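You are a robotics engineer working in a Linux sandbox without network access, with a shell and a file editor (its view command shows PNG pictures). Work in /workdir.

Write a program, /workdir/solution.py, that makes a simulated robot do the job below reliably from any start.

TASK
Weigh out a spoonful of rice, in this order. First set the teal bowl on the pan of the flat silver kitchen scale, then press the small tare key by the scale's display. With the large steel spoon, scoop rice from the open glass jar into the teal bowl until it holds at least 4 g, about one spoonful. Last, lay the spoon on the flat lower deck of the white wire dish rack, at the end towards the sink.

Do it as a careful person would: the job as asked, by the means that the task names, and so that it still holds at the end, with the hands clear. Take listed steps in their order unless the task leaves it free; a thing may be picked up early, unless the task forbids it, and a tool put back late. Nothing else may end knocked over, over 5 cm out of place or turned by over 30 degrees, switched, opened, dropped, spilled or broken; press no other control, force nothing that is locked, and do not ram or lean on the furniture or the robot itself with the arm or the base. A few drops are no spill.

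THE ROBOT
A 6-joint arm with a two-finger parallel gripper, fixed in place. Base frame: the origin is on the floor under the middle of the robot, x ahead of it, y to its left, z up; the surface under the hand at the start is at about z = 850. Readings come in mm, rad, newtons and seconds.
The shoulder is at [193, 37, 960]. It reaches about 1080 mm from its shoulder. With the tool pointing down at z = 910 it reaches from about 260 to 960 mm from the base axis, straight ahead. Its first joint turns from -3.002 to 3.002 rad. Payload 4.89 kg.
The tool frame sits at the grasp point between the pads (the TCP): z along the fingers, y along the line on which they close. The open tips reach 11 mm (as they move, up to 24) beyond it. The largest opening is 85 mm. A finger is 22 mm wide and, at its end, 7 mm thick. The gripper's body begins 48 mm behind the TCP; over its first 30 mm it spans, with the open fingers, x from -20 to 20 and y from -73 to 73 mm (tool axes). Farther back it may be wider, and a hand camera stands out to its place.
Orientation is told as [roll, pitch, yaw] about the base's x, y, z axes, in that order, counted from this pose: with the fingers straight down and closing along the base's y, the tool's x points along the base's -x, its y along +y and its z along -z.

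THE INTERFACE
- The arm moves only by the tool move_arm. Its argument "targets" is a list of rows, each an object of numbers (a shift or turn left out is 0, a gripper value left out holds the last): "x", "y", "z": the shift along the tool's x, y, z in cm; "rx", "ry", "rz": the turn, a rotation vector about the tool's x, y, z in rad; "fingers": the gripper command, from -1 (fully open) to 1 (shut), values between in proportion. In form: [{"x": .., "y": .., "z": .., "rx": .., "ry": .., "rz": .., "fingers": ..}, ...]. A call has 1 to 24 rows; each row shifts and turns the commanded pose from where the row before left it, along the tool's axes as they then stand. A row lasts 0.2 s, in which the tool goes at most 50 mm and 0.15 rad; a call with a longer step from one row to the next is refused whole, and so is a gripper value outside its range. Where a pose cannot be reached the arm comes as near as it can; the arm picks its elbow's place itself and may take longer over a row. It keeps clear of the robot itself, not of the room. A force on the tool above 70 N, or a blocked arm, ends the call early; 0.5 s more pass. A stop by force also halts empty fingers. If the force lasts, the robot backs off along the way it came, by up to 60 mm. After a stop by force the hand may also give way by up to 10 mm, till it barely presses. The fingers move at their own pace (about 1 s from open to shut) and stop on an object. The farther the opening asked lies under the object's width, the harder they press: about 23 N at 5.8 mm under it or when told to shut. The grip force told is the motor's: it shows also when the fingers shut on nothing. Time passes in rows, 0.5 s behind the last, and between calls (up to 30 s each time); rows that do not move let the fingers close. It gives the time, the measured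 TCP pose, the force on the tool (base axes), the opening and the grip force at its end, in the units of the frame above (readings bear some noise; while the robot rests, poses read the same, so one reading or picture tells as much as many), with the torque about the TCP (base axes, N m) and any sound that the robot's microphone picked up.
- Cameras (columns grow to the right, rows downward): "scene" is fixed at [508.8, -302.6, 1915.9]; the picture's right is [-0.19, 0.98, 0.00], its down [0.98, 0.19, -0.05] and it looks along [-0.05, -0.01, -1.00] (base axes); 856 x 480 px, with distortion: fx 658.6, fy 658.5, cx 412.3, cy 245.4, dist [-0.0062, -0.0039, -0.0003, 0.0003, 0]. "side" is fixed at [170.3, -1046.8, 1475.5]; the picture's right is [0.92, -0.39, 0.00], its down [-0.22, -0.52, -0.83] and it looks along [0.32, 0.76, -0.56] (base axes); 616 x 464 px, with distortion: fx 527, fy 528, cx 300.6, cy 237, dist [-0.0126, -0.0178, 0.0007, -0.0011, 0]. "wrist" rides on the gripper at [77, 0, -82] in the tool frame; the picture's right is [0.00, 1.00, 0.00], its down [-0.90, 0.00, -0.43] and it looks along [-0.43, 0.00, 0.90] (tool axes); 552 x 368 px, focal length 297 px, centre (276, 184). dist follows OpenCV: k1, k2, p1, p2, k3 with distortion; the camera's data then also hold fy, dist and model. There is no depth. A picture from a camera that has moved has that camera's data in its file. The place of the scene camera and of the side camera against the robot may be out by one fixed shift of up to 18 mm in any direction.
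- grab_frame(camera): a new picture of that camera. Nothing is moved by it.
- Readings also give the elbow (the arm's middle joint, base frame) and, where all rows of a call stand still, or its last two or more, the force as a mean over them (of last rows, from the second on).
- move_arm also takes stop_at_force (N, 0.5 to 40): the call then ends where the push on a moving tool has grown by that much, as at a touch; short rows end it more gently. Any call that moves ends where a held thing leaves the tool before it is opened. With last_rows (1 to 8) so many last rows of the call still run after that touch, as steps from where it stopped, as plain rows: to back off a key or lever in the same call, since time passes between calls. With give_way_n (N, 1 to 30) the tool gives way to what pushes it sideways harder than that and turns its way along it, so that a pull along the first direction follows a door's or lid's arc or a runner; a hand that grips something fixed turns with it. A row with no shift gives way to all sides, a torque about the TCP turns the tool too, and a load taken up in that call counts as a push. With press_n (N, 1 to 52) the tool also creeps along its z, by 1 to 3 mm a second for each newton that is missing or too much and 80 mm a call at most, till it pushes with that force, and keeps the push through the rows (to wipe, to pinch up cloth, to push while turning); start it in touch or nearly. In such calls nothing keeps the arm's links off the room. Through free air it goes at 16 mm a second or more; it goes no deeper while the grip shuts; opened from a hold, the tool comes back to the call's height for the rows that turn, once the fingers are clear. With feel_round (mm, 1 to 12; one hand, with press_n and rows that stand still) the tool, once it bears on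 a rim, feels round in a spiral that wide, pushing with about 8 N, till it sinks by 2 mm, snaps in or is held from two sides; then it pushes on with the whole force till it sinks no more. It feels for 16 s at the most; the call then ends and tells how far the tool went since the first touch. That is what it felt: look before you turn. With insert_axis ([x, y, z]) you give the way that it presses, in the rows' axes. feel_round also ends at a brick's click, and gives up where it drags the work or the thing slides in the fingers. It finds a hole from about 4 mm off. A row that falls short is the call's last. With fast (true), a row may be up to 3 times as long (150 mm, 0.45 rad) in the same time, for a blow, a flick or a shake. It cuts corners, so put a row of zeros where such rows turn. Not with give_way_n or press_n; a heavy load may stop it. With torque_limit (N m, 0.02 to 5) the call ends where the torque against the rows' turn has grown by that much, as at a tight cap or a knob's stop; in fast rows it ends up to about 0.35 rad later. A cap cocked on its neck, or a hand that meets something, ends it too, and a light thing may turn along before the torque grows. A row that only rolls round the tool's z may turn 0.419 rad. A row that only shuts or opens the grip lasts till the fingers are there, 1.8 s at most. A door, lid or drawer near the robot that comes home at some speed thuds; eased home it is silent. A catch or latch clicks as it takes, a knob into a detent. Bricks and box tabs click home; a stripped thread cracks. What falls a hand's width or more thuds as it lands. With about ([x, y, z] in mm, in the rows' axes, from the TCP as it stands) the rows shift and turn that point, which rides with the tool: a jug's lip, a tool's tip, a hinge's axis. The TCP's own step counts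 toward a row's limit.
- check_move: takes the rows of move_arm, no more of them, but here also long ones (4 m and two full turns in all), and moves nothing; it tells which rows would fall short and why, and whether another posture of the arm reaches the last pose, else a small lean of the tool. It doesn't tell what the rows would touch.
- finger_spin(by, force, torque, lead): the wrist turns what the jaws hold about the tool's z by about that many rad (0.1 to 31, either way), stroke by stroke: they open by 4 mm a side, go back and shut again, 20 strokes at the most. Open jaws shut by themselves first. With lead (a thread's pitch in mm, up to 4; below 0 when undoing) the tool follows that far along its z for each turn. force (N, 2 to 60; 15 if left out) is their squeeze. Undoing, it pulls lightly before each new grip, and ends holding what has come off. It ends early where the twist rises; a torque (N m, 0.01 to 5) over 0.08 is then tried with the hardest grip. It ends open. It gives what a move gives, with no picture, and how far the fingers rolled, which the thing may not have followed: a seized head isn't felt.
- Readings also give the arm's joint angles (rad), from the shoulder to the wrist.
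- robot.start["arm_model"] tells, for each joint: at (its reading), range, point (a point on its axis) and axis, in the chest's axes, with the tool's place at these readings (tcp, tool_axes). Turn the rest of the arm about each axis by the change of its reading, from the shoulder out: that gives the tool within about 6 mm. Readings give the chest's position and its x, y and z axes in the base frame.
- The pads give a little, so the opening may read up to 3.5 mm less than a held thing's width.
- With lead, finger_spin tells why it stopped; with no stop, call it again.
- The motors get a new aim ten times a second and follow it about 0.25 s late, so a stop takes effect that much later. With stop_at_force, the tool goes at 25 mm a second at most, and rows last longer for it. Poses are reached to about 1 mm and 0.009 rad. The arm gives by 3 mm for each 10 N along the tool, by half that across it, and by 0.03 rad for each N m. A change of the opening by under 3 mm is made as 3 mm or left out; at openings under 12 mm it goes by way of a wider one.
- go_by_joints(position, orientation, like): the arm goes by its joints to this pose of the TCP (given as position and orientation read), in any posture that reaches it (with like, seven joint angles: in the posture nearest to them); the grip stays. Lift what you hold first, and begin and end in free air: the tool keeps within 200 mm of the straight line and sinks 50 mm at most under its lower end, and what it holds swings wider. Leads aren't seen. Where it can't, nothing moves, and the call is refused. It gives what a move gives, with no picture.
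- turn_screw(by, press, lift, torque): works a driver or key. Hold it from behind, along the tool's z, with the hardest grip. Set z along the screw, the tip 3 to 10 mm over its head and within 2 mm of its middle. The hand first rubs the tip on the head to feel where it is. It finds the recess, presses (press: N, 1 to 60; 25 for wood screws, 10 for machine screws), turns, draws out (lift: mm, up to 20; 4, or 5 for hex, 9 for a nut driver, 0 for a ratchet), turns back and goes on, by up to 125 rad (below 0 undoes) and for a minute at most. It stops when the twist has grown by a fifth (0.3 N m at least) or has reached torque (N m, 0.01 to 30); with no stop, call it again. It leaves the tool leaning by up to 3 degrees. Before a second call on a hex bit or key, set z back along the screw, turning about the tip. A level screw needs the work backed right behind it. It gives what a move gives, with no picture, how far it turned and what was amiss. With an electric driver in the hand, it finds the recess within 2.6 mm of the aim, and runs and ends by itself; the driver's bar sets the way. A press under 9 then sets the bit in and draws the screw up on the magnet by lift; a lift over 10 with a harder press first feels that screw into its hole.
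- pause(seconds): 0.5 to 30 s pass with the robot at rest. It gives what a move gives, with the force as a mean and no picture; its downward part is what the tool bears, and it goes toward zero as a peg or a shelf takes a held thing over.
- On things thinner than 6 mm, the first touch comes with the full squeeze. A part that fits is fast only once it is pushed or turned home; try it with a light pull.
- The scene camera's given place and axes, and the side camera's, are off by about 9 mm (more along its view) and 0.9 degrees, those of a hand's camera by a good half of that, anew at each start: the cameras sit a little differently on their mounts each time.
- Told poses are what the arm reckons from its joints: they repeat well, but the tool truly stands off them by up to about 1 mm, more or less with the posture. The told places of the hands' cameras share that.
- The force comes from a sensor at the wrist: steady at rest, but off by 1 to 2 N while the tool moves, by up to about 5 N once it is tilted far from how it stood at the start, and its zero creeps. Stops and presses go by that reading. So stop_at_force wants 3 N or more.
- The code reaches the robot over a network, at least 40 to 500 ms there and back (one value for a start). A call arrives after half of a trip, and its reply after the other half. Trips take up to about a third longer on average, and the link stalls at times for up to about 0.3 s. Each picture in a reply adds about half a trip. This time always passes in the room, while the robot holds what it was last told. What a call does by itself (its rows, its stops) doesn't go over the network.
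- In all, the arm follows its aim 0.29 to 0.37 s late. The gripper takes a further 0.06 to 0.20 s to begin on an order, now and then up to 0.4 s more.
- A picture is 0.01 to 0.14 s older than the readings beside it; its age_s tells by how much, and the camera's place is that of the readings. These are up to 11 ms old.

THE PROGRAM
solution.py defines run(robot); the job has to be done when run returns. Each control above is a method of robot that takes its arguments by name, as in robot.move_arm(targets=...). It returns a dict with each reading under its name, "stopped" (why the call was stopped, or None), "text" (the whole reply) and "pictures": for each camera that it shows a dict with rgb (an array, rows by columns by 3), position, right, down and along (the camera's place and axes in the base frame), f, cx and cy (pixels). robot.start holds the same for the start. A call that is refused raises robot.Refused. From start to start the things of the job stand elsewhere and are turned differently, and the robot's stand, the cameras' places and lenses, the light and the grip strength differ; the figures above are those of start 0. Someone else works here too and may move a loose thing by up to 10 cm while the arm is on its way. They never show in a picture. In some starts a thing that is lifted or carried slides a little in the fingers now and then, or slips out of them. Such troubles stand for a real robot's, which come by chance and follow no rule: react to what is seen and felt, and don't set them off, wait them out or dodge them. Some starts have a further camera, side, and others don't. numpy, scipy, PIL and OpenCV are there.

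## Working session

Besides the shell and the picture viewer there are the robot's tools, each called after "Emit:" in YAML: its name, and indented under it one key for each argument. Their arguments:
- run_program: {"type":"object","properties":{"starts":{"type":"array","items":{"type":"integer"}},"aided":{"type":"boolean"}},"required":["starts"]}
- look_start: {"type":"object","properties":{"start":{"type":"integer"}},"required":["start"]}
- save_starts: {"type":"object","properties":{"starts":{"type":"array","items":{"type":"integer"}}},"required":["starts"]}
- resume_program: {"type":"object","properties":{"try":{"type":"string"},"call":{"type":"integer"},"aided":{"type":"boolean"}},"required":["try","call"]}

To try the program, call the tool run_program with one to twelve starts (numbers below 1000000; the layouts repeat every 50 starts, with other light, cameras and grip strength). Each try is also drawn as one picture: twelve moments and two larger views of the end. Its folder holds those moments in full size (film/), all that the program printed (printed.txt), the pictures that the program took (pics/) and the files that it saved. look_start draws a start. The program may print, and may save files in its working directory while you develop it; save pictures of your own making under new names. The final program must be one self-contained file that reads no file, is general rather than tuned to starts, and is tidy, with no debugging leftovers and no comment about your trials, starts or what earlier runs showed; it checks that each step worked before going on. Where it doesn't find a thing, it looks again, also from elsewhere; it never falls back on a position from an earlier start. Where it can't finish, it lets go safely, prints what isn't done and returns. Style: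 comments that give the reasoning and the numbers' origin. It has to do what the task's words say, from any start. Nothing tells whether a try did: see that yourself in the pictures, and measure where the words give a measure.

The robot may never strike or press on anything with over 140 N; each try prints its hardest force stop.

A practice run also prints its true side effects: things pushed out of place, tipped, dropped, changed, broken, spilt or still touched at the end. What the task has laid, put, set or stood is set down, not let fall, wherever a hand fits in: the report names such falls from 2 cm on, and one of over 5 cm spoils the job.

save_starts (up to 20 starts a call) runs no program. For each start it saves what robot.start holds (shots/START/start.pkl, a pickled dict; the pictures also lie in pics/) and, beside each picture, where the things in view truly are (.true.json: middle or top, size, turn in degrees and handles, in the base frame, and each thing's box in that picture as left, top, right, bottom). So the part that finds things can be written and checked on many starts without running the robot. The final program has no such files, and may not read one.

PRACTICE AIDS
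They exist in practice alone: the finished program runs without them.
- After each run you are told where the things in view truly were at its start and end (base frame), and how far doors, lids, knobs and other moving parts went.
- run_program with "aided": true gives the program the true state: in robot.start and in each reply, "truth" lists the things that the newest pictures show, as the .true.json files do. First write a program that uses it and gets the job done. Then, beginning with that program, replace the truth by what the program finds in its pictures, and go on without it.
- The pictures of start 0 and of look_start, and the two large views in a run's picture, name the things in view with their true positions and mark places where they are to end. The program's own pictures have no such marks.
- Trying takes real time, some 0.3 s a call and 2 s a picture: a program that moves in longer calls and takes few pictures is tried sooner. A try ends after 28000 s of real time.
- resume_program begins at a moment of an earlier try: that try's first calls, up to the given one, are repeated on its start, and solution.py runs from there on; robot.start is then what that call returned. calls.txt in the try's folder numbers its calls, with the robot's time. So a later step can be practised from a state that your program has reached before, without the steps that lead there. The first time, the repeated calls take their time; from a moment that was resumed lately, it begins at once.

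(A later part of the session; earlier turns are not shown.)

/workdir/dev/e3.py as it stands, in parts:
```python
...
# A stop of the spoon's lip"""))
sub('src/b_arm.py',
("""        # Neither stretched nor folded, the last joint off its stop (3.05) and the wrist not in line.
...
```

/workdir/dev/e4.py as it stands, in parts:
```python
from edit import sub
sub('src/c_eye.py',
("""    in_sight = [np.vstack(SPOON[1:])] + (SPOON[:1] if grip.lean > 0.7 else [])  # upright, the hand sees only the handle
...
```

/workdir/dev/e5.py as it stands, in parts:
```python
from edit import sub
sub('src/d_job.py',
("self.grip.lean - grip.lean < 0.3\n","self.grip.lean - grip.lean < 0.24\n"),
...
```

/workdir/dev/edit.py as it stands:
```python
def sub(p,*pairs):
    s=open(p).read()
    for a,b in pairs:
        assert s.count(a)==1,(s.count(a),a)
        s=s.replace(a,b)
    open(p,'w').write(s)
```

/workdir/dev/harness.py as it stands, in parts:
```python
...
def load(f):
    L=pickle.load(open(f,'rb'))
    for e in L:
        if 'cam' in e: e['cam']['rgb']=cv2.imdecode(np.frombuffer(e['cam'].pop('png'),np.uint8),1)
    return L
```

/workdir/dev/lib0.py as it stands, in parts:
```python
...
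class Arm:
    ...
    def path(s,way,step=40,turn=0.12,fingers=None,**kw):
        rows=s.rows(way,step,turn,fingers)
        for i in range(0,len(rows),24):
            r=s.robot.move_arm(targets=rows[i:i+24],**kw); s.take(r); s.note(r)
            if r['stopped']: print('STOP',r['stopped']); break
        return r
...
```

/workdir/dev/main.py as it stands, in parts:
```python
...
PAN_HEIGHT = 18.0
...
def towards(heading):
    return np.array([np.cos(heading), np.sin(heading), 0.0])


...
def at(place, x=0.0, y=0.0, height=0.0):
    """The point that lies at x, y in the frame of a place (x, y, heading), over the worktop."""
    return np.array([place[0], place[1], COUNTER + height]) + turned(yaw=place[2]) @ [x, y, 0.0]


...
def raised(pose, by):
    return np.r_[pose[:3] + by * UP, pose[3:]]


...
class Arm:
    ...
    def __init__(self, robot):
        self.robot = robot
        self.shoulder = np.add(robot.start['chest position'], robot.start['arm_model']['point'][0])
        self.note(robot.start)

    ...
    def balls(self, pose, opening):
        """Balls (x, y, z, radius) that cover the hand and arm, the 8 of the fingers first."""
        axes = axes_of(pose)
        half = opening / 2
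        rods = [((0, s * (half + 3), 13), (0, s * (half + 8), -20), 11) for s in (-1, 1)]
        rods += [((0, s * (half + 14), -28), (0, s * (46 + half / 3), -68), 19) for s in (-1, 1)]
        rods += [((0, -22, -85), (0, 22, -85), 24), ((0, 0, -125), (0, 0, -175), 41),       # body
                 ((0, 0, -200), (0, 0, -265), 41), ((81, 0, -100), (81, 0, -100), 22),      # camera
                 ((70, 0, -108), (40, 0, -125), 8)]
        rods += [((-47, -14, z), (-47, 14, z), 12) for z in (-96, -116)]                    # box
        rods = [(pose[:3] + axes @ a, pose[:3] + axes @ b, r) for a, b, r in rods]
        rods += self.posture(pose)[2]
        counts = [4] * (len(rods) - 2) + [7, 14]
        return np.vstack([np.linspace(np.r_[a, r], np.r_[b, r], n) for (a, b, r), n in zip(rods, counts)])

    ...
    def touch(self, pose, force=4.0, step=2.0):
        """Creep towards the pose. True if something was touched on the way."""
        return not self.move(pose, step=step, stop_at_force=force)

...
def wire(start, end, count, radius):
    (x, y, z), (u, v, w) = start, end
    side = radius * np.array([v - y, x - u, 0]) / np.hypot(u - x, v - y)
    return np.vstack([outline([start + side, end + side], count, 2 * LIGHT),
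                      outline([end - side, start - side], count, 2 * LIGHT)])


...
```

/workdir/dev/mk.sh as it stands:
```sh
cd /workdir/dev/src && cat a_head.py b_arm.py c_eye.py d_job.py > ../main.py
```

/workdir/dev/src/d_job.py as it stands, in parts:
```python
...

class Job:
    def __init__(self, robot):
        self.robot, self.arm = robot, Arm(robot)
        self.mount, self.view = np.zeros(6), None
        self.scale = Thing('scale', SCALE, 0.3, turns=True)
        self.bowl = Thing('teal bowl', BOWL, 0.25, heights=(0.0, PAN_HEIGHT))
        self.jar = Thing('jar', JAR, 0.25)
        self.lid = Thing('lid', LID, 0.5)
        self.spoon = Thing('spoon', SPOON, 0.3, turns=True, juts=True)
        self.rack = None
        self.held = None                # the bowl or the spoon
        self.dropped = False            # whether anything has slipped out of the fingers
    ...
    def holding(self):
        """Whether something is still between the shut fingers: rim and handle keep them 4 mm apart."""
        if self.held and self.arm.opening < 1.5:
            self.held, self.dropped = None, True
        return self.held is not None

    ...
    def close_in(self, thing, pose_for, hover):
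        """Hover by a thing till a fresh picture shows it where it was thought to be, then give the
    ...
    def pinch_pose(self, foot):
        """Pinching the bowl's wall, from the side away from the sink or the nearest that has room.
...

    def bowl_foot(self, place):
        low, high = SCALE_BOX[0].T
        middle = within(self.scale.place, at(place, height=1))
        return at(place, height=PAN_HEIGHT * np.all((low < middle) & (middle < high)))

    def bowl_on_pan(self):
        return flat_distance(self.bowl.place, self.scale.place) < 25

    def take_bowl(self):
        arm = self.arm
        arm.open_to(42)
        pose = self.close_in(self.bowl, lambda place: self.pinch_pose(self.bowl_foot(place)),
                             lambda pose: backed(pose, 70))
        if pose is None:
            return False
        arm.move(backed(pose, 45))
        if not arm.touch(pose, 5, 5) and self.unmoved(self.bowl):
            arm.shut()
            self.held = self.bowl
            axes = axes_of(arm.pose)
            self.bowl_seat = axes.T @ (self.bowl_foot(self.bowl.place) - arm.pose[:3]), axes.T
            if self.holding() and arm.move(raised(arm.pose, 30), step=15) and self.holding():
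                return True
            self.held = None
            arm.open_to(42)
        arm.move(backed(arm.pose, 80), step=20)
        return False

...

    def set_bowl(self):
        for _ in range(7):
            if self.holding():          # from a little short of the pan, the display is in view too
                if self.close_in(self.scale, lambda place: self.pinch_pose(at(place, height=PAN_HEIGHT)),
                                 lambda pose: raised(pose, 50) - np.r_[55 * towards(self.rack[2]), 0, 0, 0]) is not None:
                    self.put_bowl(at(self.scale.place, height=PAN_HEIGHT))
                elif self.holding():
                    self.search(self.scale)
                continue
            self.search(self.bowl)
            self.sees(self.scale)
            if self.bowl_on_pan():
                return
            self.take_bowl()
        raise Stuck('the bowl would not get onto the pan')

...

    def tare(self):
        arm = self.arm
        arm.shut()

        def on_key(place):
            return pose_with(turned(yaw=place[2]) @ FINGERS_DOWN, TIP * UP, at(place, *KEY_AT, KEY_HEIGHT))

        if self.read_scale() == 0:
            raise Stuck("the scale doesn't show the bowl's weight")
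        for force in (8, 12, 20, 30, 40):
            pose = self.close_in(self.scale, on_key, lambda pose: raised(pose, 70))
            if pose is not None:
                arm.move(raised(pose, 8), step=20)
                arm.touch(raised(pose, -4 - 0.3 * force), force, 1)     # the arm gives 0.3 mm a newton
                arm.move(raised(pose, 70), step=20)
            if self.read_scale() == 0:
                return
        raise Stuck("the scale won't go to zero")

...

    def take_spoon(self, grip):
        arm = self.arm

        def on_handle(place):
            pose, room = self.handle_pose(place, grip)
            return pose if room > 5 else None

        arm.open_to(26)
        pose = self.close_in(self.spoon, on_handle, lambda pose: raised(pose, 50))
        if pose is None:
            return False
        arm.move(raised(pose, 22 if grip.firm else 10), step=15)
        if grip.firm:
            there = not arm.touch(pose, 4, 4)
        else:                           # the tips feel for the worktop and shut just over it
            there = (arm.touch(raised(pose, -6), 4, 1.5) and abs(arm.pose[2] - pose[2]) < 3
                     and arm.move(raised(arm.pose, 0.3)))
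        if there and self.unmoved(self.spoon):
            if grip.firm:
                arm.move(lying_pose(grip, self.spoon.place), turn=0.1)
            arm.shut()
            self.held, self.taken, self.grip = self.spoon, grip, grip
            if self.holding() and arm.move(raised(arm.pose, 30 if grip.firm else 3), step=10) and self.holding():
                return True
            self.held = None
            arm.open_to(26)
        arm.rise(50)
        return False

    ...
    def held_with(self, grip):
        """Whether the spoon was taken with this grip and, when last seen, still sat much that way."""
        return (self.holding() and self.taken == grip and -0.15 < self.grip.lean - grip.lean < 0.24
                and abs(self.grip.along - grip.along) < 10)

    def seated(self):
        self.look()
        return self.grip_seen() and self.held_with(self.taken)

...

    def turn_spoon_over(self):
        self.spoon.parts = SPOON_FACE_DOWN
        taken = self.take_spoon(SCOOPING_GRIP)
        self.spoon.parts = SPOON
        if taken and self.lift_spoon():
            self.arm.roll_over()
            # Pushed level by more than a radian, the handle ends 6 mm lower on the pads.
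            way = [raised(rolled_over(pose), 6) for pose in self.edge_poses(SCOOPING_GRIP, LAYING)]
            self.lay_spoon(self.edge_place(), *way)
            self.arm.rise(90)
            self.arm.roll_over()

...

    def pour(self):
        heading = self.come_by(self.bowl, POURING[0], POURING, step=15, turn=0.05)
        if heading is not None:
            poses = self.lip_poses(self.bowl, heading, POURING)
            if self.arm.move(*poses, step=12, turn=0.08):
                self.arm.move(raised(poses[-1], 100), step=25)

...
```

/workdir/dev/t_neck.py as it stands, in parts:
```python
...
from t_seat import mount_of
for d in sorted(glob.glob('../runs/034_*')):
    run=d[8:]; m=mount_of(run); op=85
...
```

```bash
cd /workdir/dev; cat > /tmp/e.py <<'E'
import sys; sys.path.insert(0,'/workdir/dev')
from edit import sub
sub('src/b_arm.py',
('''        """Balls (x, y, z, radius) that cover the hand and arm, the 8 of the fingers first."""''',
 '''        """Balls (x, y, z, radius) that cover the hand and arm, the 8 of the fingers first. The fingers'
        sizes are from the description; the other parts' and the links' radii are from pictures."""'''))
sub('src/c_eye.py',
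("""    (x, y, z), (u, v, w) = start, end
""",'''    """Probes on both edges of a level white wire."""
    (x, y, _), (u, v, _) = start, end
'''))
sub('src/d_job.py',
('''class Job:
''','''class Job:
    """The steps of the task. Each looks afresh before it touches a thing, since things may be moved."""

'''),
('''    def bowl_foot(self, place):
''','''    def bowl_foot(self, place):
        """The middle of the bowl's foot, on the scale or on the worktop."""
'''),
('''    def bowl_on_pan(self):
''','''    def bowl_on_pan(self):
        """Within 25 mm of the middle the foot is all on the pan, and the rim leaves the key free."""
'''),
('''    def take_bowl(self):
''','''    def take_bowl(self):
        """Come along the wall with 18 mm of play on either side, and stop at any touch."""
'''),
('''    def set_bowl(self):
        for _ in range(7):
            if self.holding():          # from a little short of the pan, the display is in view too
                if self.close_in(self.scale, lambda place: self.pinch_pose(at(place, height=PAN_HEIGHT)),
                                 lambda pose: raised(pose, 50) - np.r_[55 * towards(self.rack[2]), 0, 0, 0]) is not None:
''','''    def set_bowl(self):
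        """Take and put the bowl till a picture shows it on the pan."""

        def on_pan(place):
            return self.pinch_pose(at(place, height=PAN_HEIGHT))

        def hover(pose):                # from a little short of the pan, the display is in view too
            return raised(pose, 50) - np.r_[55 * towards(self.rack[2]), 0, 0, 0]

        for _ in range(7):
            if self.holding():
                if self.close_in(self.scale, on_pan, hover) is not None:
'''),
('''    def tare(self):
''','''    def tare(self):
        """Press with the shut finger tips, harder each time up to a key's 40 N, till the display shows 0."""
'''),
('''    def take_spoon(self, grip):
''','''    def take_spoon(self, grip):
        """Grip the 12 mm wide handle by its edges and lift it a little. False if it didn't come along."""
'''),
('''        """Whether the spoon was taken with this grip and, when last seen, still sat much that way."""''',
 '''        """Whether the spoon was taken with this grip and, when last seen, still sat much that way.
        With more droop the hand has no room by the jar, and with more slide the pads near the handle's end."""'''),
('''    def seated(self):
''','''    def seated(self):
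        """Shut fingers also hold a spoon that has swung down; only a picture tells."""
'''),
('''    def turn_spoon_over(self):
''','''    def turn_spoon_over(self):
        """A spoon that fell on its face is lifted, rolled over with the hand, and laid down again."""
'''),
('''    def pour(self):
''','''    def pour(self):
        """Carry the rice level and slowly, then tip the spoon past upright so that no grain stays on."""
'''))
E
python3 /tmp/e.py && sh mk.sh && awk 'length>120{print FILENAME": "FNR": "length}' main.py; python3 fake.py "[0,1]" "range(2)" | tail -4; grep -n "truth\|open(\|harness\|pickle" main.py; cp main.py ../solution.py
```

```text
0 0 None Done. 545 (-3, 'trial/run/tare/touch') {'miss scale': 1, 'miss spoon': 1, 'miss jar': 1, 'take': 7, 'fd': 5}
1 0 None Done. 379 (-3, 'trial/run/tare/touch') {'miss scale': 1, 'miss spoon': 1, 'take': 4}
0 1 (np.str_('spoon'), array([-97., 350.])) Done. 402 (-3, 'trial/run/tare/touch') {'miss scale': 1, 'miss spoon': 1, 'take': 4, 'fd': 2}
1 1 (np.str_('jar'), array([-36., 182.])) Done. 341 (-3, 'trial/run/tare/touch') {'miss scale': 1, 'miss spoon': 1, 'take': 3}
```

Emit:
run_program:
  starts: [20,21,22,23,24,25,26,27,28,29]

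```text
start 20: the program ran to its end; ended at 275 s after 141 calls; force stops 0; side effects: none; picture: runs/037_start20/film.png
truly, at the start (base frame, mm): bowl middle [646.0, -2.0, 880.0], turned 152.0 degrees; kitchen scale pan top [352.0, -495.0, 868.0], turned -128.0 degrees; kitchen scale tare button middle [236.0, -475.0, 869.0], slid to -0.0 (shut 0.0, open 2.0); spoon middle [497.0, -151.0, 853.0], turned -128.0 degrees; rice jar middle [485.0, -394.0, 924.0], turned 62.0 degrees; dish rack top [737.0, -482.0, 901.0], turned -128.0 degrees; lid middle [616.0, -308.0, 858.0], turned 142.0 degrees; kitchen scale middle [338.0, -484.0, 859.0], turned -128.0 degrees
truly, at the end (base frame, mm): bowl middle [354.0, -495.0, 898.0], turned 152.0 degrees; kitchen scale pan top [352.0, -495.0, 868.0], turned -128.0 degrees; kitchen scale tare button middle [236.0, -475.0, 869.0], slid to -0.0 (shut 0.0, open 2.0); spoon middle [743.0, -478.0, 905.0], turned -101.0 degrees; rice jar middle [485.0, -394.0, 924.0], turned 62.0 degrees; dish rack top [737.0, -482.0, 901.0], turned -128.0 degrees; cutlery cup middle [835.0, -544.0, 948.0], turned -128.0 degrees; dish rack middle [699.0, -579.0, 988.0], turned -128.0 degrees; lid middle [616.0, -308.0, 858.0], turned 142.0 degrees; drip tray middle [699.0, -579.0, 869.0], turned -128.0 degrees; tap spout middle [1007.0, -205.0, 902.0], turned to 0.0 degrees (shut -28.0, open 28.0); washing-up liquid middle [1106.0, -301.0, 963.0], turned -128.0 degrees; kitchen tap middle [1065.0, -198.0, 943.0], turned to -0.0 degrees (shut 0.0, open 28.0)
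truly, parts that move: kitchen scale tare button slides from 0 (shut) to 2 (open) mm: -0 at the start, -0 to 1.5 on the way, -0 at the end; hob power key slides from 0 (shut) to 2 (open) mm: -0 at the start, -0 to -0 on the way, -0 at the end; back ring key slides from 0 (shut) to 2 (open) mm: -0 at the start, -0 to -0 on the way, -0 at the end; front ring key slides from 0 (shut) to 2 (open) mm: -0 at the start, -0 to -0 on the way, -0 at the end; hob minus key slides from 0 (shut) to 2 (open) mm: -0 at the start, -0 to -0 on the way, -0 at the end; tap spout turns from -28 (shut) to 28 (open) degrees: 0 at the start, 0 to 0 on the way, 0 at the end; left sink cupboard door turns from 0 (shut) to 88 (open) degrees: 0 at the start, 0 to 0 on the way, 0 at the end; kitchen tap turns from 0 (shut) to 28 (open) degrees: -0 at the start, -0 to -0 on the way, -0 at the end
The scale shows 0 g.
The scale shows 3 g.
The scale shows 5 g.
Done.

start 21: the program ran to its end; ended at 433 s after 201 calls; force stops 0; side effects: none; picture: runs/037_start21/film.png
truly, at the start (base frame, mm): bowl middle [551.0, -164.0, 880.0], turned -140.0 degrees; kitchen scale pan top [195.0, -569.0, 868.0], turned -137.0 degrees; kitchen scale tare button middle [83.0, -531.0, 869.0], slid to -0.0 (shut 0.0, open 2.0); spoon middle [319.0, -270.0, 853.0], turned -137.0 degrees; rice jar middle [307.0, -437.0, 924.0], turned -93.0 degrees; dish rack top [578.0, -612.0, 901.0], turned -137.0 degrees; kitchen scale middle [182.0, -555.0, 859.0], turned -137.0 degrees; hob power key middle [79.0, -662.0, 856.0], slid to -0.0 (shut 0.0, open 2.0); back ring key middle [39.0, -699.0, 856.0], slid to -0.0 (shut 0.0, open 2.0); front ring key middle [-1.0, -737.0, 856.0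], slid to -0.0 (shut 0.0, open 2.0); hob minus key middle [-41.0, -775.0, 856.0], slid to -0.0 (shut 0.0, open 2.0)
truly, at the end (base frame, mm): bowl middle [195.0, -567.0, 898.0], turned -130.0 degrees; kitchen scale pan top [195.0, -569.0, 868.0], turned -137.0 degrees; kitchen scale tare button middle [83.0, -531.0, 869.0], slid to -0.0 (shut 0.0, open 2.0); spoon middle [576.0, -609.0, 905.0], turned -115.0 degrees; rice jar middle [307.0, -437.0, 924.0], turned -92.0 degrees; dish rack top [578.0, -612.0, 901.0], turned -137.0 degrees; cutlery cup middle [666.0, -687.0, 948.0], turned -137.0 degrees; dish rack middle [526.0, -703.0, 988.0], turned -137.0 degrees; drip tray middle [526.0, -703.0, 869.0], turned -137.0 degrees; lid middle [483.0, -422.0, 858.0], turned 133.0 degrees; tap spout middle [886.0, -377.0, 902.0], turned to 0.0 degrees (shut -28.0, open 28.0); washing-up liquid middle [969.0, -488.0, 963.0], turned -137.0 degrees; kitchen tap middle [944.0, -379.0, 943.0], turned to -0.0 degrees (shut 0.0, open 28.0)
truly, parts that move: kitchen scale tare button slides from 0 (shut) to 2 (open) mm: -0 at the start, -0 to 1.1 on the way, -0 at the end; hob power key slides from 0 (shut) to 2 (open) mm: -0 at the start, -0 to -0 on the way, -0 at the end; back ring key slides from 0 (shut) to 2 (open) mm: -0 at the start, -0 to -0 on the way, -0 at the end; front ring key slides from 0 (shut) to 2 (open) mm: -0 at the start, -0 to -0 on the way, -0 at the end; hob minus key slides from 0 (shut) to 2 (open) mm: -0 at the start, -0 to -0 on the way, -0 at the end; tap spout turns from -28 (shut) to 28 (open) degrees: 0 at the start, 0 to 0 on the way, 0 at the end; left sink cupboard door turns from 0 (shut) to 88 (open) degrees: 0 at the start, 0 to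 0 on the way, 0 at the end; hob plus key slides from 0 (shut) to 2 (open) mm: -0 at the start, -0 to -0 on the way, -0 at the end
The scale shows 0 g.
The scale shows 2 g.
The scale shows 4 g.
The scale shows 5 g.
Done.

start 22: the program ran to its end; ended at 328 s after 175 calls; force stops 0; side effects: none; picture: runs/037_start22/film.png
truly, at the start (base frame, mm): bowl middle [612.0, -139.0, 880.0], turned -133.0 degrees; kitchen scale pan top [231.0, -551.0, 868.0], turned -141.0 degrees; kitchen scale tare button middle [123.0, -505.0, 869.0], slid to -0.0 (shut 0.0, open 2.0); spoon middle [442.0, -230.0, 853.0], turned -161.0 degrees; rice jar middle [311.0, -383.0, 924.0], turned -172.0 degrees; dish rack top [609.0, -625.0, 901.0], turned -141.0 degrees; kitchen scale middle [219.0, -537.0, 859.0], turned -141.0 degrees; hob power key middle [108.0, -635.0, 856.0], slid to -0.0 (shut 0.0, open 2.0); back ring key middle [65.0, -669.0, 856.0], slid to -0.0 (shut 0.0, open 2.0); front ring key middle [23.0, -704.0, 856.0], slid to -0.0 (shut 0.0, open 2.0)
truly, at the end (base frame, mm): bowl middle [235.0, -549.0, 898.0], turned -130.0 degrees; kitchen scale pan top [231.0, -551.0, 868.0], turned -141.0 degrees; kitchen scale tare button middle [123.0, -505.0, 869.0], slid to -0.0 (shut 0.0, open 2.0); spoon middle [615.0, -622.0, 905.0], turned -114.0 degrees; rice jar middle [311.0, -383.0, 924.0], turned -172.0 degrees; dish rack top [609.0, -625.0, 901.0], turned -141.0 degrees; cutlery cup middle [691.0, -707.0, 948.0], turned -141.0 degrees; dish rack middle [550.0, -711.0, 988.0], turned -141.0 degrees; lid middle [530.0, -428.0, 858.0], turned 129.0 degrees; drip tray middle [550.0, -711.0, 869.0], turned -141.0 degrees;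 tap spout middle [935.0, -415.0, 902.0], turned to 0.0 degrees (shut -28.0, open 28.0); washing-up liquid middle [1009.0, -531.0, 963.0], turned -141.0 degrees; kitchen tap middle [992.0, -421.0, 943.0], turned to -0.0 degrees (shut 0.0, open 28.0)
truly, parts that move: kitchen scale tare button slides from 0 (shut) to 2 (open) mm: -0 at the start, -0 to 1.3 on the way, -0 at the end; hob power key slides from 0 (shut) to 2 (open) mm: -0 at the start, -0 to -0 on the way, -0 at the end; back ring key slides from 0 (shut) to 2 (open) mm: -0 at the start, -0 to -0 on the way, -0 at the end; front ring key slides from 0 (shut) to 2 (open) mm: -0 at the start, -0 to -0 on the way, -0 at the end; hob minus key slides from 0 (shut) to 2 (open) mm: -0 at the start, -0 to -0 on the way, -0 at the end; tap spout turns from -28 (shut) to 28 (open) degrees: 0 at the start, 0 to 0 on the way, 0 at the end; hob plus key slides from 0 (shut) to 2 (open) mm: -0 at the start, -0 to -0 on the way, -0 at the end; left sink cupboard door turns from 0 (shut) to 88 (open) degrees: 0 at the start, 0 to 0 on the way, 0 at the end
The scale shows 2 g.
The scale shows 3 g.
The scale shows 5 g.
Done.

start 23: the program ran to its end; ended at 550 s after 246 calls; force stops 0; side effects: none; picture: runs/037_start23/film.png
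truly, at the start (base frame, mm): bowl middle [639.0, -106.0, 880.0], turned 135.0 degrees; kitchen scale pan top [232.0, -602.0, 868.0], turned -136.0 degrees; kitchen scale tare button middle [120.0, -566.0, 869.0], slid to -0.0 (shut 0.0, open 2.0); spoon middle [432.0, -300.0, 853.0], turned 123.0 degrees; rice jar middle [366.0, -492.0, 924.0], turned 54.0 degrees; dish rack top [615.0, -638.0, 901.0], turned -136.0 degrees; kitchen scale middle [219.0, -589.0, 859.0], turned -136.0 degrees; lid middle [517.0, -450.0, 858.0], turned 134.0 degrees; hob power key middle [118.0, -697.0, 856.0], slid to -0.0 (shut 0.0, open 2.0)
truly, at the end (base frame, mm): bowl middle [234.0, -602.0, 898.0], turned 134.0 degrees; kitchen scale pan top [232.0, -602.0, 868.0], turned -136.0 degrees; kitchen scale tare button middle [120.0, -566.0, 869.0], slid to -0.0 (shut 0.0, open 2.0); spoon middle [618.0, -633.0, 905.0], turned -110.0 degrees; rice jar middle [366.0, -492.0, 924.0], turned 54.0 degrees; dish rack top [615.0, -638.0, 901.0], turned -136.0 degrees; cutlery cup middle [705.0, -712.0, 948.0], turned -136.0 degrees; dish rack middle [565.0, -730.0, 988.0], turned -136.0 degrees; lid middle [517.0, -450.0, 858.0], turned 134.0 degrees; drip tray middle [565.0, -730.0, 869.0], turned -136.0 degrees; tap spout middle [919.0, -398.0, 902.0], turned to 0.0 degrees (shut -28.0, open 28.0); washing-up liquid middle [1005.0, -507.0, 963.0], turned -136.0 degrees; kitchen tap middle [977.0, -399.0, 943.0], turned to -0.0 degrees (shut 0.0, open 28.0)
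truly, parts that move: kitchen scale tare button slides from 0 (shut) to 2 (open) mm: -0 at the start, -0 to 2 on the way, -0 at the end; hob power key slides from 0 (shut) to 2 (open) mm: -0 at the start, -0 to -0 on the way, -0 at the end; back ring key slides from 0 (shut) to 2 (open) mm: -0 at the start, -0 to -0 on the way, -0 at the end; front ring key slides from 0 (shut) to 2 (open) mm: -0 at the start, -0 to -0 on the way, -0 at the end; hob minus key slides from 0 (shut) to 2 (open) mm: -0 at the start, -0 to -0 on the way, -0 at the end; tap spout turns from -28 (shut) to 28 (open) degrees: 0 at the start, 0 to 0 on the way, 0 at the end; left sink cupboard door turns from 0 (shut) to 88 (open) degrees: 0 at the start, 0 to 0 on the way, 0 at the end; cutlery drawer slides from 0 (shut) to 350 (open) mm: 0 at the start, 0 to 0 on the way, 0 at the end
The scale shows 0 g.
The scale shows 2 g.
The scale shows 3 g.
The scale shows 4 g.
The scale shows 5 g.
Done.

start 24: the program ran to its end; ended at 376 s after 170 calls; force stops 0; side effects: none; picture: runs/037_start24/film.png
truly, at the start (base frame, mm): bowl middle [612.0, -144.0, 880.0], turned -127.0 degrees; kitchen scale pan top [202.0, -560.0, 868.0], turned -139.0 degrees; kitchen scale tare button middle [92.0, -517.0, 869.0], slid to -0.0 (shut 0.0, open 2.0); spoon middle [431.0, -283.0, 853.0], turned -152.0 degrees; rice jar middle [381.0, -477.0, 924.0], turned -108.0 degrees; dish rack top [582.0, -620.0, 901.0], turned -139.0 degrees; lid middle [496.0, -426.0, 858.0], turned 131.0 degrees
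truly, at the end (base frame, mm): bowl middle [201.0, -559.0, 898.0], turned -126.0 degrees; kitchen scale pan top [202.0, -560.0, 868.0], turned -139.0 degrees; kitchen scale tare button middle [92.0, -517.0, 869.0], slid to -0.0 (shut 0.0, open 2.0); spoon middle [588.0, -618.0, 905.0], turned -114.0 degrees; rice jar middle [381.0, -477.0, 924.0], turned -108.0 degrees; dish rack top [582.0, -620.0, 901.0], turned -139.0 degrees; cutlery cup middle [667.0, -699.0, 948.0], turned -139.0 degrees; dish rack middle [526.0, -708.0, 988.0], turned -139.0 degrees; lid middle [496.0, -426.0, 858.0], turned 131.0 degrees; drip tray middle [526.0, -708.0, 869.0], turned -139.0 degrees; tap spout middle [900.0, -399.0, 902.0], turned to 0.0 degrees (shut -28.0, open 28.0); washing-up liquid middle [979.0, -513.0, 963.0], turned -139.0 degrees; kitchen tap middle [958.0, -404.0, 943.0], turned to -0.0 degrees (shut 0.0, open 28.0)
truly, parts that move: kitchen scale tare button slides from 0 (shut) to 2 (open) mm: -0 at the start, -0 to 1.6 on the way, -0 at the end; hob power key slides from 0 (shut) to 2 (open) mm: -0 at the start, -0 to -0 on the way, -0 at the end; back ring key slides from 0 (shut) to 2 (open) mm: -0 at the start, -0 to -0 on the way, -0 at the end; front ring key slides from 0 (shut) to 2 (open) mm: -0 at the start, -0 to -0 on the way, -0 at the end; hob minus key slides from 0 (shut) to 2 (open) mm: -0 at the start, -0 to -0 on the way, -0 at the end; tap spout turns from -28 (shut) to 28 (open) degrees: 0 at the start, 0 to 0 on the way, 0 at the end; kitchen tap turns from 0 (shut) to 28 (open) degrees: -0 at the start, -0 to -0 on the way, -0 at the end; hob plus key slides from 0 (shut) to 2 (open) mm: -0 at the start, -0 to -0 on the way, -0 at the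 end
The scale shows 0 g.
The scale shows 2 g.
The scale shows 3 g.
The scale shows 4 g.
The scale shows 5 g.
Done.

start 25: the program ran to its end; ended at 434 s after 180 calls; force stops 0; side effects: none; picture: runs/037_start25/film.png
truly, at the start (base frame, mm): bowl middle [633.0, -100.0, 880.0], turned -161.0 degrees; kitchen scale pan top [226.0, -543.0, 868.0], turned -139.0 degrees; kitchen scale tare button middle [117.0, -499.0, 869.0], slid to -0.0 (shut 0.0, open 2.0); spoon middle [436.0, -234.0, 853.0], turned -139.0 degrees; rice jar middle [361.0, -406.0, 924.0], turned 143.0 degrees; dish rack top [606.0, -606.0, 901.0], turned -139.0 degrees; lid middle [522.0, -411.0, 858.0], turned 131.0 degrees; kitchen scale middle [214.0, -529.0, 859.0], turned -139.0 degrees
truly, at the end (base frame, mm): bowl middle [227.0, -542.0, 898.0], turned -161.0 degrees; kitchen scale pan top [226.0, -543.0, 868.0], turned -139.0 degrees; kitchen scale tare button middle [117.0, -499.0, 869.0], slid to -0.0 (shut 0.0, open 2.0); spoon middle [612.0, -602.0, 905.0], turned -114.0 degrees; rice jar middle [361.0, -406.0, 924.0], turned 143.0 degrees; dish rack top [606.0, -606.0, 901.0], turned -139.0 degrees; cutlery cup middle [690.0, -685.0, 948.0], turned -139.0 degrees; dish rack middle [550.0, -693.0, 988.0], turned -139.0 degrees; lid middle [522.0, -411.0, 858.0], turned 131.0 degrees; drip tray middle [550.0, -693.0, 869.0], turned -139.0 degrees; tap spout middle [926.0, -387.0, 902.0], turned to 0.0 degrees (shut -28.0, open 28.0); washing-up liquid middle [1004.0, -501.0, 963.0], turned -139.0 degrees; kitchen tap middle [984.0, -392.0, 943.0], turned to -0.0 degrees (shut 0.0, open 28.0)
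truly, parts that move: kitchen scale tare button slides from 0 (shut) to 2 (open) mm: -0 at the start, -0 to 1.2 on the way, -0 at the end; hob power key slides from 0 (shut) to 2 (open) mm: -0 at the start, -0 to -0 on the way, -0 at the end; back ring key slides from 0 (shut) to 2 (open) mm: -0 at the start, -0 to -0 on the way, -0 at the end; front ring key slides from 0 (shut) to 2 (open) mm: -0 at the start, -0 to -0 on the way, -0 at the end; hob minus key slides from 0 (shut) to 2 (open) mm: -0 at the start, -0 to -0 on the way, -0 at the end; tap spout turns from -28 (shut) to 28 (open) degrees: 0 at the start, 0 to 0 on the way, 0 at the end; left sink cupboard door turns from 0 (shut) to 88 (open) degrees: 0 at the start, 0 to 0 on the way, 0 at the end; hob plus key slides from 0 (shut) to 2 (open) mm: -0 at the start, -0 to -0 on the way, -0 at the end
The scale shows 2 g.
The scale shows 2 g.
The scale shows 3 g.
The scale shows 4 g.
The scale shows 4 g.
The scale shows 5 g.
Done.

start 26: the program ran to its end; ended at 343 s after 167 calls; force stops 0; side effects: none; picture: runs/037_start26/film.png
truly, at the start (base frame, mm): bowl middle [646.0, -148.0, 880.0], turned 32.0 degrees; kitchen scale pan top [194.0, -591.0, 868.0], turned -139.0 degrees; kitchen scale tare button middle [84.0, -549.0, 869.0], slid to -0.0 (shut 0.0, open 2.0); spoon middle [400.0, -279.0, 853.0], turned -139.0 degrees; rice jar middle [296.0, -455.0, 924.0], turned -20.0 degrees; dish rack top [576.0, -648.0, 901.0], turned -139.0 degrees; kitchen scale middle [183.0, -577.0, 859.0], turned -139.0 degrees; lid middle [488.0, -455.0, 858.0], turned 131.0 degrees
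truly, at the end (base frame, mm): bowl middle [196.0, -594.0, 898.0], turned 29.0 degrees; kitchen scale pan top [194.0, -591.0, 868.0], turned -139.0 degrees; kitchen scale tare button middle [84.0, -549.0, 869.0], slid to -0.0 (shut 0.0, open 2.0); spoon middle [580.0, -646.0, 905.0], turned -112.0 degrees; rice jar middle [296.0, -455.0, 924.0], turned -20.0 degrees; dish rack top [576.0, -648.0, 901.0], turned -139.0 degrees; cutlery cup middle [661.0, -726.0, 948.0], turned -139.0 degrees; dish rack middle [521.0, -737.0, 988.0], turned -139.0 degrees; drip tray middle [521.0, -737.0, 869.0], turned -139.0 degrees; lid middle [488.0, -455.0, 858.0], turned 131.0 degrees; tap spout middle [892.0, -424.0, 902.0], turned to 0.0 degrees (shut -28.0, open 28.0); washing-up liquid middle [971.0, -537.0, 963.0], turned -139.0 degrees; kitchen tap middle [949.0, -428.0, 943.0], turned to -0.0 degrees (shut 0.0, open 28.0)
truly, parts that move: kitchen scale tare button slides from 0 (shut) to 2 (open) mm: -0 at the start, -0 to 0.9 on the way, -0 at the end; hob power key slides from 0 (shut) to 2 (open) mm: -0 at the start, -0 to -0 on the way, -0 at the end; back ring key slides from 0 (shut) to 2 (open) mm: -0 at the start, -0 to -0 on the way, -0 at the end; front ring key slides from 0 (shut) to 2 (open) mm: -0 at the start, -0 to -0 on the way, -0 at the end; hob minus key slides from 0 (shut) to 2 (open) mm: -0 at the start, -0 to -0 on the way, -0 at the end; tap spout turns from -28 (shut) to 28 (open) degrees: 0 at the start, 0 to 0 on the way, 0 at the end; kitchen tap turns from 0 (shut) to 28 (open) degrees: -0 at the start, -0 to -0 on the way, -0 at the end; left sink cupboard door turns from 0 (shut) to 88 (open) degrees: 0 at the start, 0 to 0 on the way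, 0 at the end
The scale shows 0 g.
The scale shows 0 g.
The scale shows 3 g.
The scale shows 4 g.
The scale shows 5 g.
Done.

start 27: the program ran to its end; ended at 287 s after 145 calls; force stops 0; side effects: none; picture: runs/037_start27/film.png
truly, at the start (base frame, mm): bowl middle [629.0, -170.0, 880.0], turned -91.0 degrees; kitchen scale pan top [218.0, -598.0, 868.0], turned -139.0 degrees; kitchen scale tare button middle [108.0, -556.0, 869.0], slid to -0.0 (shut 0.0, open 2.0); spoon middle [431.0, -307.0, 853.0], turned -142.0 degrees; rice jar middle [352.0, -477.0, 924.0], turned -153.0 degrees; dish rack top [599.0, -657.0, 901.0], turned -139.0 degrees
truly, at the end (base frame, mm): bowl middle [219.0, -598.0, 898.0], turned -92.0 degrees; kitchen scale pan top [218.0, -598.0, 868.0], turned -139.0 degrees; kitchen scale tare button middle [108.0, -556.0, 869.0], slid to -0.0 (shut 0.0, open 2.0); spoon middle [606.0, -654.0, 905.0], turned -112.0 degrees; rice jar middle [352.0, -477.0, 924.0], turned -153.0 degrees; dish rack top [599.0, -657.0, 901.0], turned -139.0 degrees; cutlery cup middle [684.0, -735.0, 948.0], turned -139.0 degrees; dish rack middle [544.0, -745.0, 988.0], turned -139.0 degrees; drip tray middle [544.0, -745.0, 869.0], turned -139.0 degrees; lid middle [512.0, -463.0, 858.0], turned 131.0 degrees; tap spout middle [916.0, -434.0, 902.0], turned to 0.0 degrees (shut -28.0, open 28.0); washing-up liquid middle [995.0, -548.0, 963.0], turned -139.0 degrees; kitchen tap middle [974.0, -439.0, 943.0], turned to -0.0 degrees (shut 0.0, open 28.0)
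truly, parts that move: kitchen scale tare button slides from 0 (shut) to 2 (open) mm: -0 at the start, -0 to 1.4 on the way, -0 at the end; hob power key slides from 0 (shut) to 2 (open) mm: -0 at the start, -0 to -0 on the way, -0 at the end; back ring key slides from 0 (shut) to 2 (open) mm: -0 at the start, -0 to -0 on the way, -0 at the end; front ring key slides from 0 (shut) to 2 (open) mm: -0 at the start, -0 to -0 on the way, -0 at the end; hob minus key slides from 0 (shut) to 2 (open) mm: -0 at the start, -0 to -0 on the way, -0 at the end; tap spout turns from -28 (shut) to 28 (open) degrees: 0 at the start, 0 to 0 on the way, 0 at the end; left sink cupboard door turns from 0 (shut) to 88 (open) degrees: 0 at the start, 0 to 0 on the way, 0 at the end; hob plus key slides from 0 (shut) to 2 (open) mm: -0 at the start, -0 to -0 on the way, -0 at the end
The scale shows 2 g.
The scale shows 4 g.
The scale shows 5 g.
Done.

start 28: the program ran to its end; ended at 403 s after 193 calls; force stops 0; side effects: none; picture: runs/037_start28/film.png
truly, at the start (base frame, mm): bowl middle [604.0, -75.0, 880.0], turned -7.0 degrees; kitchen scale pan top [273.0, -500.0, 868.0], turned -134.0 degrees; kitchen scale tare button middle [160.0, -466.0, 869.0], slid to -0.0 (shut 0.0, open 2.0); spoon middle [457.0, -203.0, 853.0], turned 170.0 degrees; rice jar middle [351.0, -337.0, 924.0], turned 100.0 degrees; dish rack top [657.0, -528.0, 901.0], turned -134.0 degrees; lid middle [555.0, -342.0, 858.0], turned 136.0 degrees
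truly, at the end (base frame, mm): bowl middle [273.0, -500.0, 898.0], turned -7.0 degrees; kitchen scale pan top [273.0, -500.0, 868.0], turned -134.0 degrees; kitchen scale tare button middle [160.0, -466.0, 869.0], slid to -0.0 (shut 0.0, open 2.0); spoon middle [660.0, -525.0, 905.0], turned -109.0 degrees; rice jar middle [351.0, -337.0, 924.0], turned 100.0 degrees; dish rack top [657.0, -528.0, 901.0], turned -134.0 degrees; cutlery cup middle [748.0, -600.0, 948.0], turned -134.0 degrees; dish rack middle [609.0, -621.0, 988.0], turned -134.0 degrees; lid middle [555.0, -342.0, 858.0], turned 136.0 degrees; drip tray middle [609.0, -621.0, 869.0], turned -134.0 degrees; tap spout middle [956.0, -282.0, 902.0], turned to 0.0 degrees (shut -28.0, open 28.0); washing-up liquid middle [1044.0, -389.0, 963.0], turned -134.0 degrees; kitchen tap middle [1014.0, -281.0, 943.0], turned to -0.0 degrees (shut 0.0, open 28.0)
truly, parts that move: kitchen scale tare button slides from 0 (shut) to 2 (open) mm: -0 at the start, -0 to 1.5 on the way, -0 at the end; hob power key slides from 0 (shut) to 2 (open) mm: -0 at the start, -0 to -0 on the way, -0 at the end; back ring key slides from 0 (shut) to 2 (open) mm: -0 at the start, -0 to -0 on the way, -0 at the end; front ring key slides from 0 (shut) to 2 (open) mm: -0 at the start, -0 to -0 on the way, -0 at the end; hob minus key slides from 0 (shut) to 2 (open) mm: -0 at the start, -0 to -0 on the way, -0 at the end; tap spout turns from -28 (shut) to 28 (open) degrees: 0 at the start, 0 to 0 on the way, 0 at the end; left sink cupboard door turns from 0 (shut) to 88 (open) degrees: 0 at the start, 0 to 0 on the way, 0 at the end; hob plus key slides from 0 (shut) to 2 (open) mm: -0 at the start, -0 to -0 on the way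, -0 at the end
The scale shows 0 g.
The scale shows 2 g.
The scale shows 4 g.
The scale shows 5 g.
Done.

start 29: the program ran to its end; ended at 404 s after 198 calls; force stops 0; side effects: none; picture: runs/037_start29/film.png
truly, at the start (base frame, mm): bowl middle [580.0, -172.0, 880.0], turned -96.0 degrees; kitchen scale pan top [188.0, -545.0, 868.0], turned -140.0 degrees; kitchen scale tare button middle [78.0, -502.0, 869.0], slid to -0.0 (shut 0.0, open 2.0); spoon middle [414.0, -271.0, 853.0], turned 164.0 degrees; rice jar middle [351.0, -483.0, 924.0], turned -44.0 degrees; dish rack top [568.0, -608.0, 901.0], turned -140.0 degrees; kitchen scale middle [176.0, -531.0, 859.0], turned -140.0 degrees; lid middle [483.0, -414.0, 858.0], turned 130.0 degrees; hob power key middle [67.0, -632.0, 856.0], slid to -0.0 (shut 0.0, open 2.0)
truly, at the end (base frame, mm): bowl middle [188.0, -547.0, 898.0], turned -99.0 degrees; kitchen scale pan top [188.0, -545.0, 868.0], turned -140.0 degrees; kitchen scale tare button middle [78.0, -502.0, 869.0], slid to -0.0 (shut 0.0, open 2.0); spoon middle [572.0, -602.0, 905.0], turned -112.0 degrees; rice jar middle [351.0, -483.0, 924.0], turned -44.0 degrees; dish rack top [568.0, -608.0, 901.0], turned -140.0 degrees; cutlery cup middle [652.0, -688.0, 948.0], turned -140.0 degrees; dish rack middle [511.0, -696.0, 988.0], turned -140.0 degrees; lid middle [483.0, -414.0, 858.0], turned 130.0 degrees; drip tray middle [511.0, -696.0, 869.0], turned -140.0 degrees; tap spout middle [887.0, -390.0, 902.0], turned to 0.0 degrees (shut -28.0, open 28.0); washing-up liquid middle [965.0, -504.0, 963.0], turned -140.0 degrees; kitchen tap middle [945.0, -395.0, 943.0], turned to -0.0 degrees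 (shut 0.0, open 28.0)
truly, parts that move: kitchen scale tare button slides from 0 (shut) to 2 (open) mm: -0 at the start, -0 to 1 on the way, -0 at the end; hob power key slides from 0 (shut) to 2 (open) mm: -0 at the start, -0 to -0 on the way, -0 at the end; back ring key slides from 0 (shut) to 2 (open) mm: -0 at the start, -0 to -0 on the way, -0 at the end; front ring key slides from 0 (shut) to 2 (open) mm: -0 at the start, -0 to -0 on the way, -0 at the end; hob minus key slides from 0 (shut) to 2 (open) mm: -0 at the start, -0 to -0 on the way, -0 at the end; tap spout turns from -28 (shut) to 28 (open) degrees: 0 at the start, 0 to 0 on the way, 0 at the end; hob plus key slides from 0 (shut) to 2 (open) mm: -0 at the start, -0 to -0 on the way, -0 at the end; left sink cupboard door turns from 0 (shut) to 88 (open) degrees: 0 at the start, 0 to 0 on the way, 0 at the end
The scale shows 0 g.
The scale shows 2 g.
The scale shows 2 g.
The scale shows 4 g.
The scale shows 5 g.
Done.
```

View /workdir/runs/037_start23/film.png

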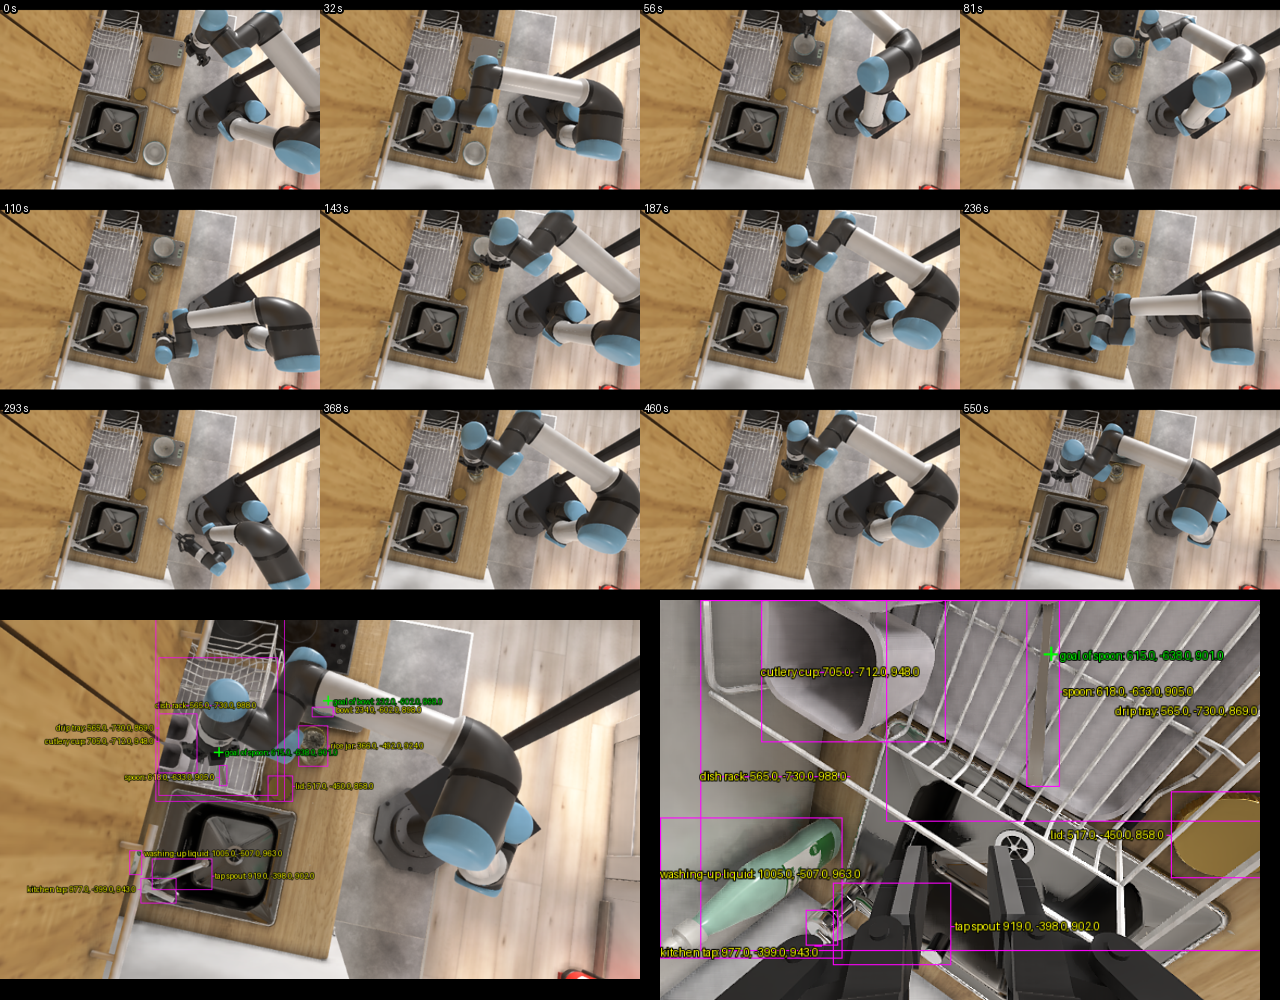

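```bash
cd /workdir/runs/037_start23; ls; ls film; ls pics | tail -14; sed -n 1,6p calls.txt | cut -c1-250; grep -c . calls.txt; grep -i "left the tool\|stopped\|thud" ../037_*/calls.txt | cut -c1-220
```

```text
calls.txt
film
film.png
pics
printed.txt
solution.py
00_0s.png
01_32s.png
02_56s.png
03_81s.png
04_110s.png
05_143s.png
06_187s.png
07_236s.png
08_293s.png
09_368s.png
10_460s.png
11_550s.png
259_wrist.json
259_wrist.png
266_wrist.json
266_wrist.png
270_wrist.json
270_wrist.png
273_wrist.json
273_wrist.png
279_wrist.json
279_wrist.png
281_wrist.json
281_wrist.png
288_wrist.json
288_wrist.png
1 1.1 s move_arm
2 3.8 s move_arm
3 4.1 s grab_frame
4 8.6 s move_arm
5 8.8 s grab_frame
6 12.8 s move_arm
246
```

```bash
cd /workdir/dev; cat > fin.py <<'E'
import sys,glob,json,numpy as np,cv2
from main import *
def cam(f):
    j=json.load(open(f)); j['rgb']=cv2.imread(f[:-4]+'png')[...,::-1].copy(); return j
tiles=[]
for d in sorted(glob.glob('../runs/'+sys.argv[1])):
    fs=sorted(glob.glob(d+'/pics/*_wrist.json'))
    for f in fs[::-1]:
        j=json.load(open(f))
        if j['along'][2]<-0.995 and abs(j['position'][2]-1208)<15: break
    im=cv2.imread(f[:-4]+'png')[40:300,170:430]; im=cv2.resize(im,(390,390),interpolation=cv2.INTER_CUBIC)
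    cv2.putText(im,d[-7:],(4,18),0,0.6,(0,255,255),2); tiles.append(im)
while len(tiles)%4: tiles.append(tiles[0]*0)
cv2.imwrite('m1.png',np.vstack([np.hstack(tiles[i:i+4]) for i in range(0,len(tiles),4)]))
E
cat ../runs/037_start23/pics/259_wrist.json | head -c 500; python3 fin.py '037_*'
```

```text
{"position": [192.3, -579.8, 1207.8], "right": [-0.7021, 0.7121, 0.0017], "down": [0.7121, 0.7021, -0.0002], "along": [-0.0014, 0.001, -1.0], "f": 296.7, "cx": 276.0, "cy": 184.0, "age_s": 0.053}
```

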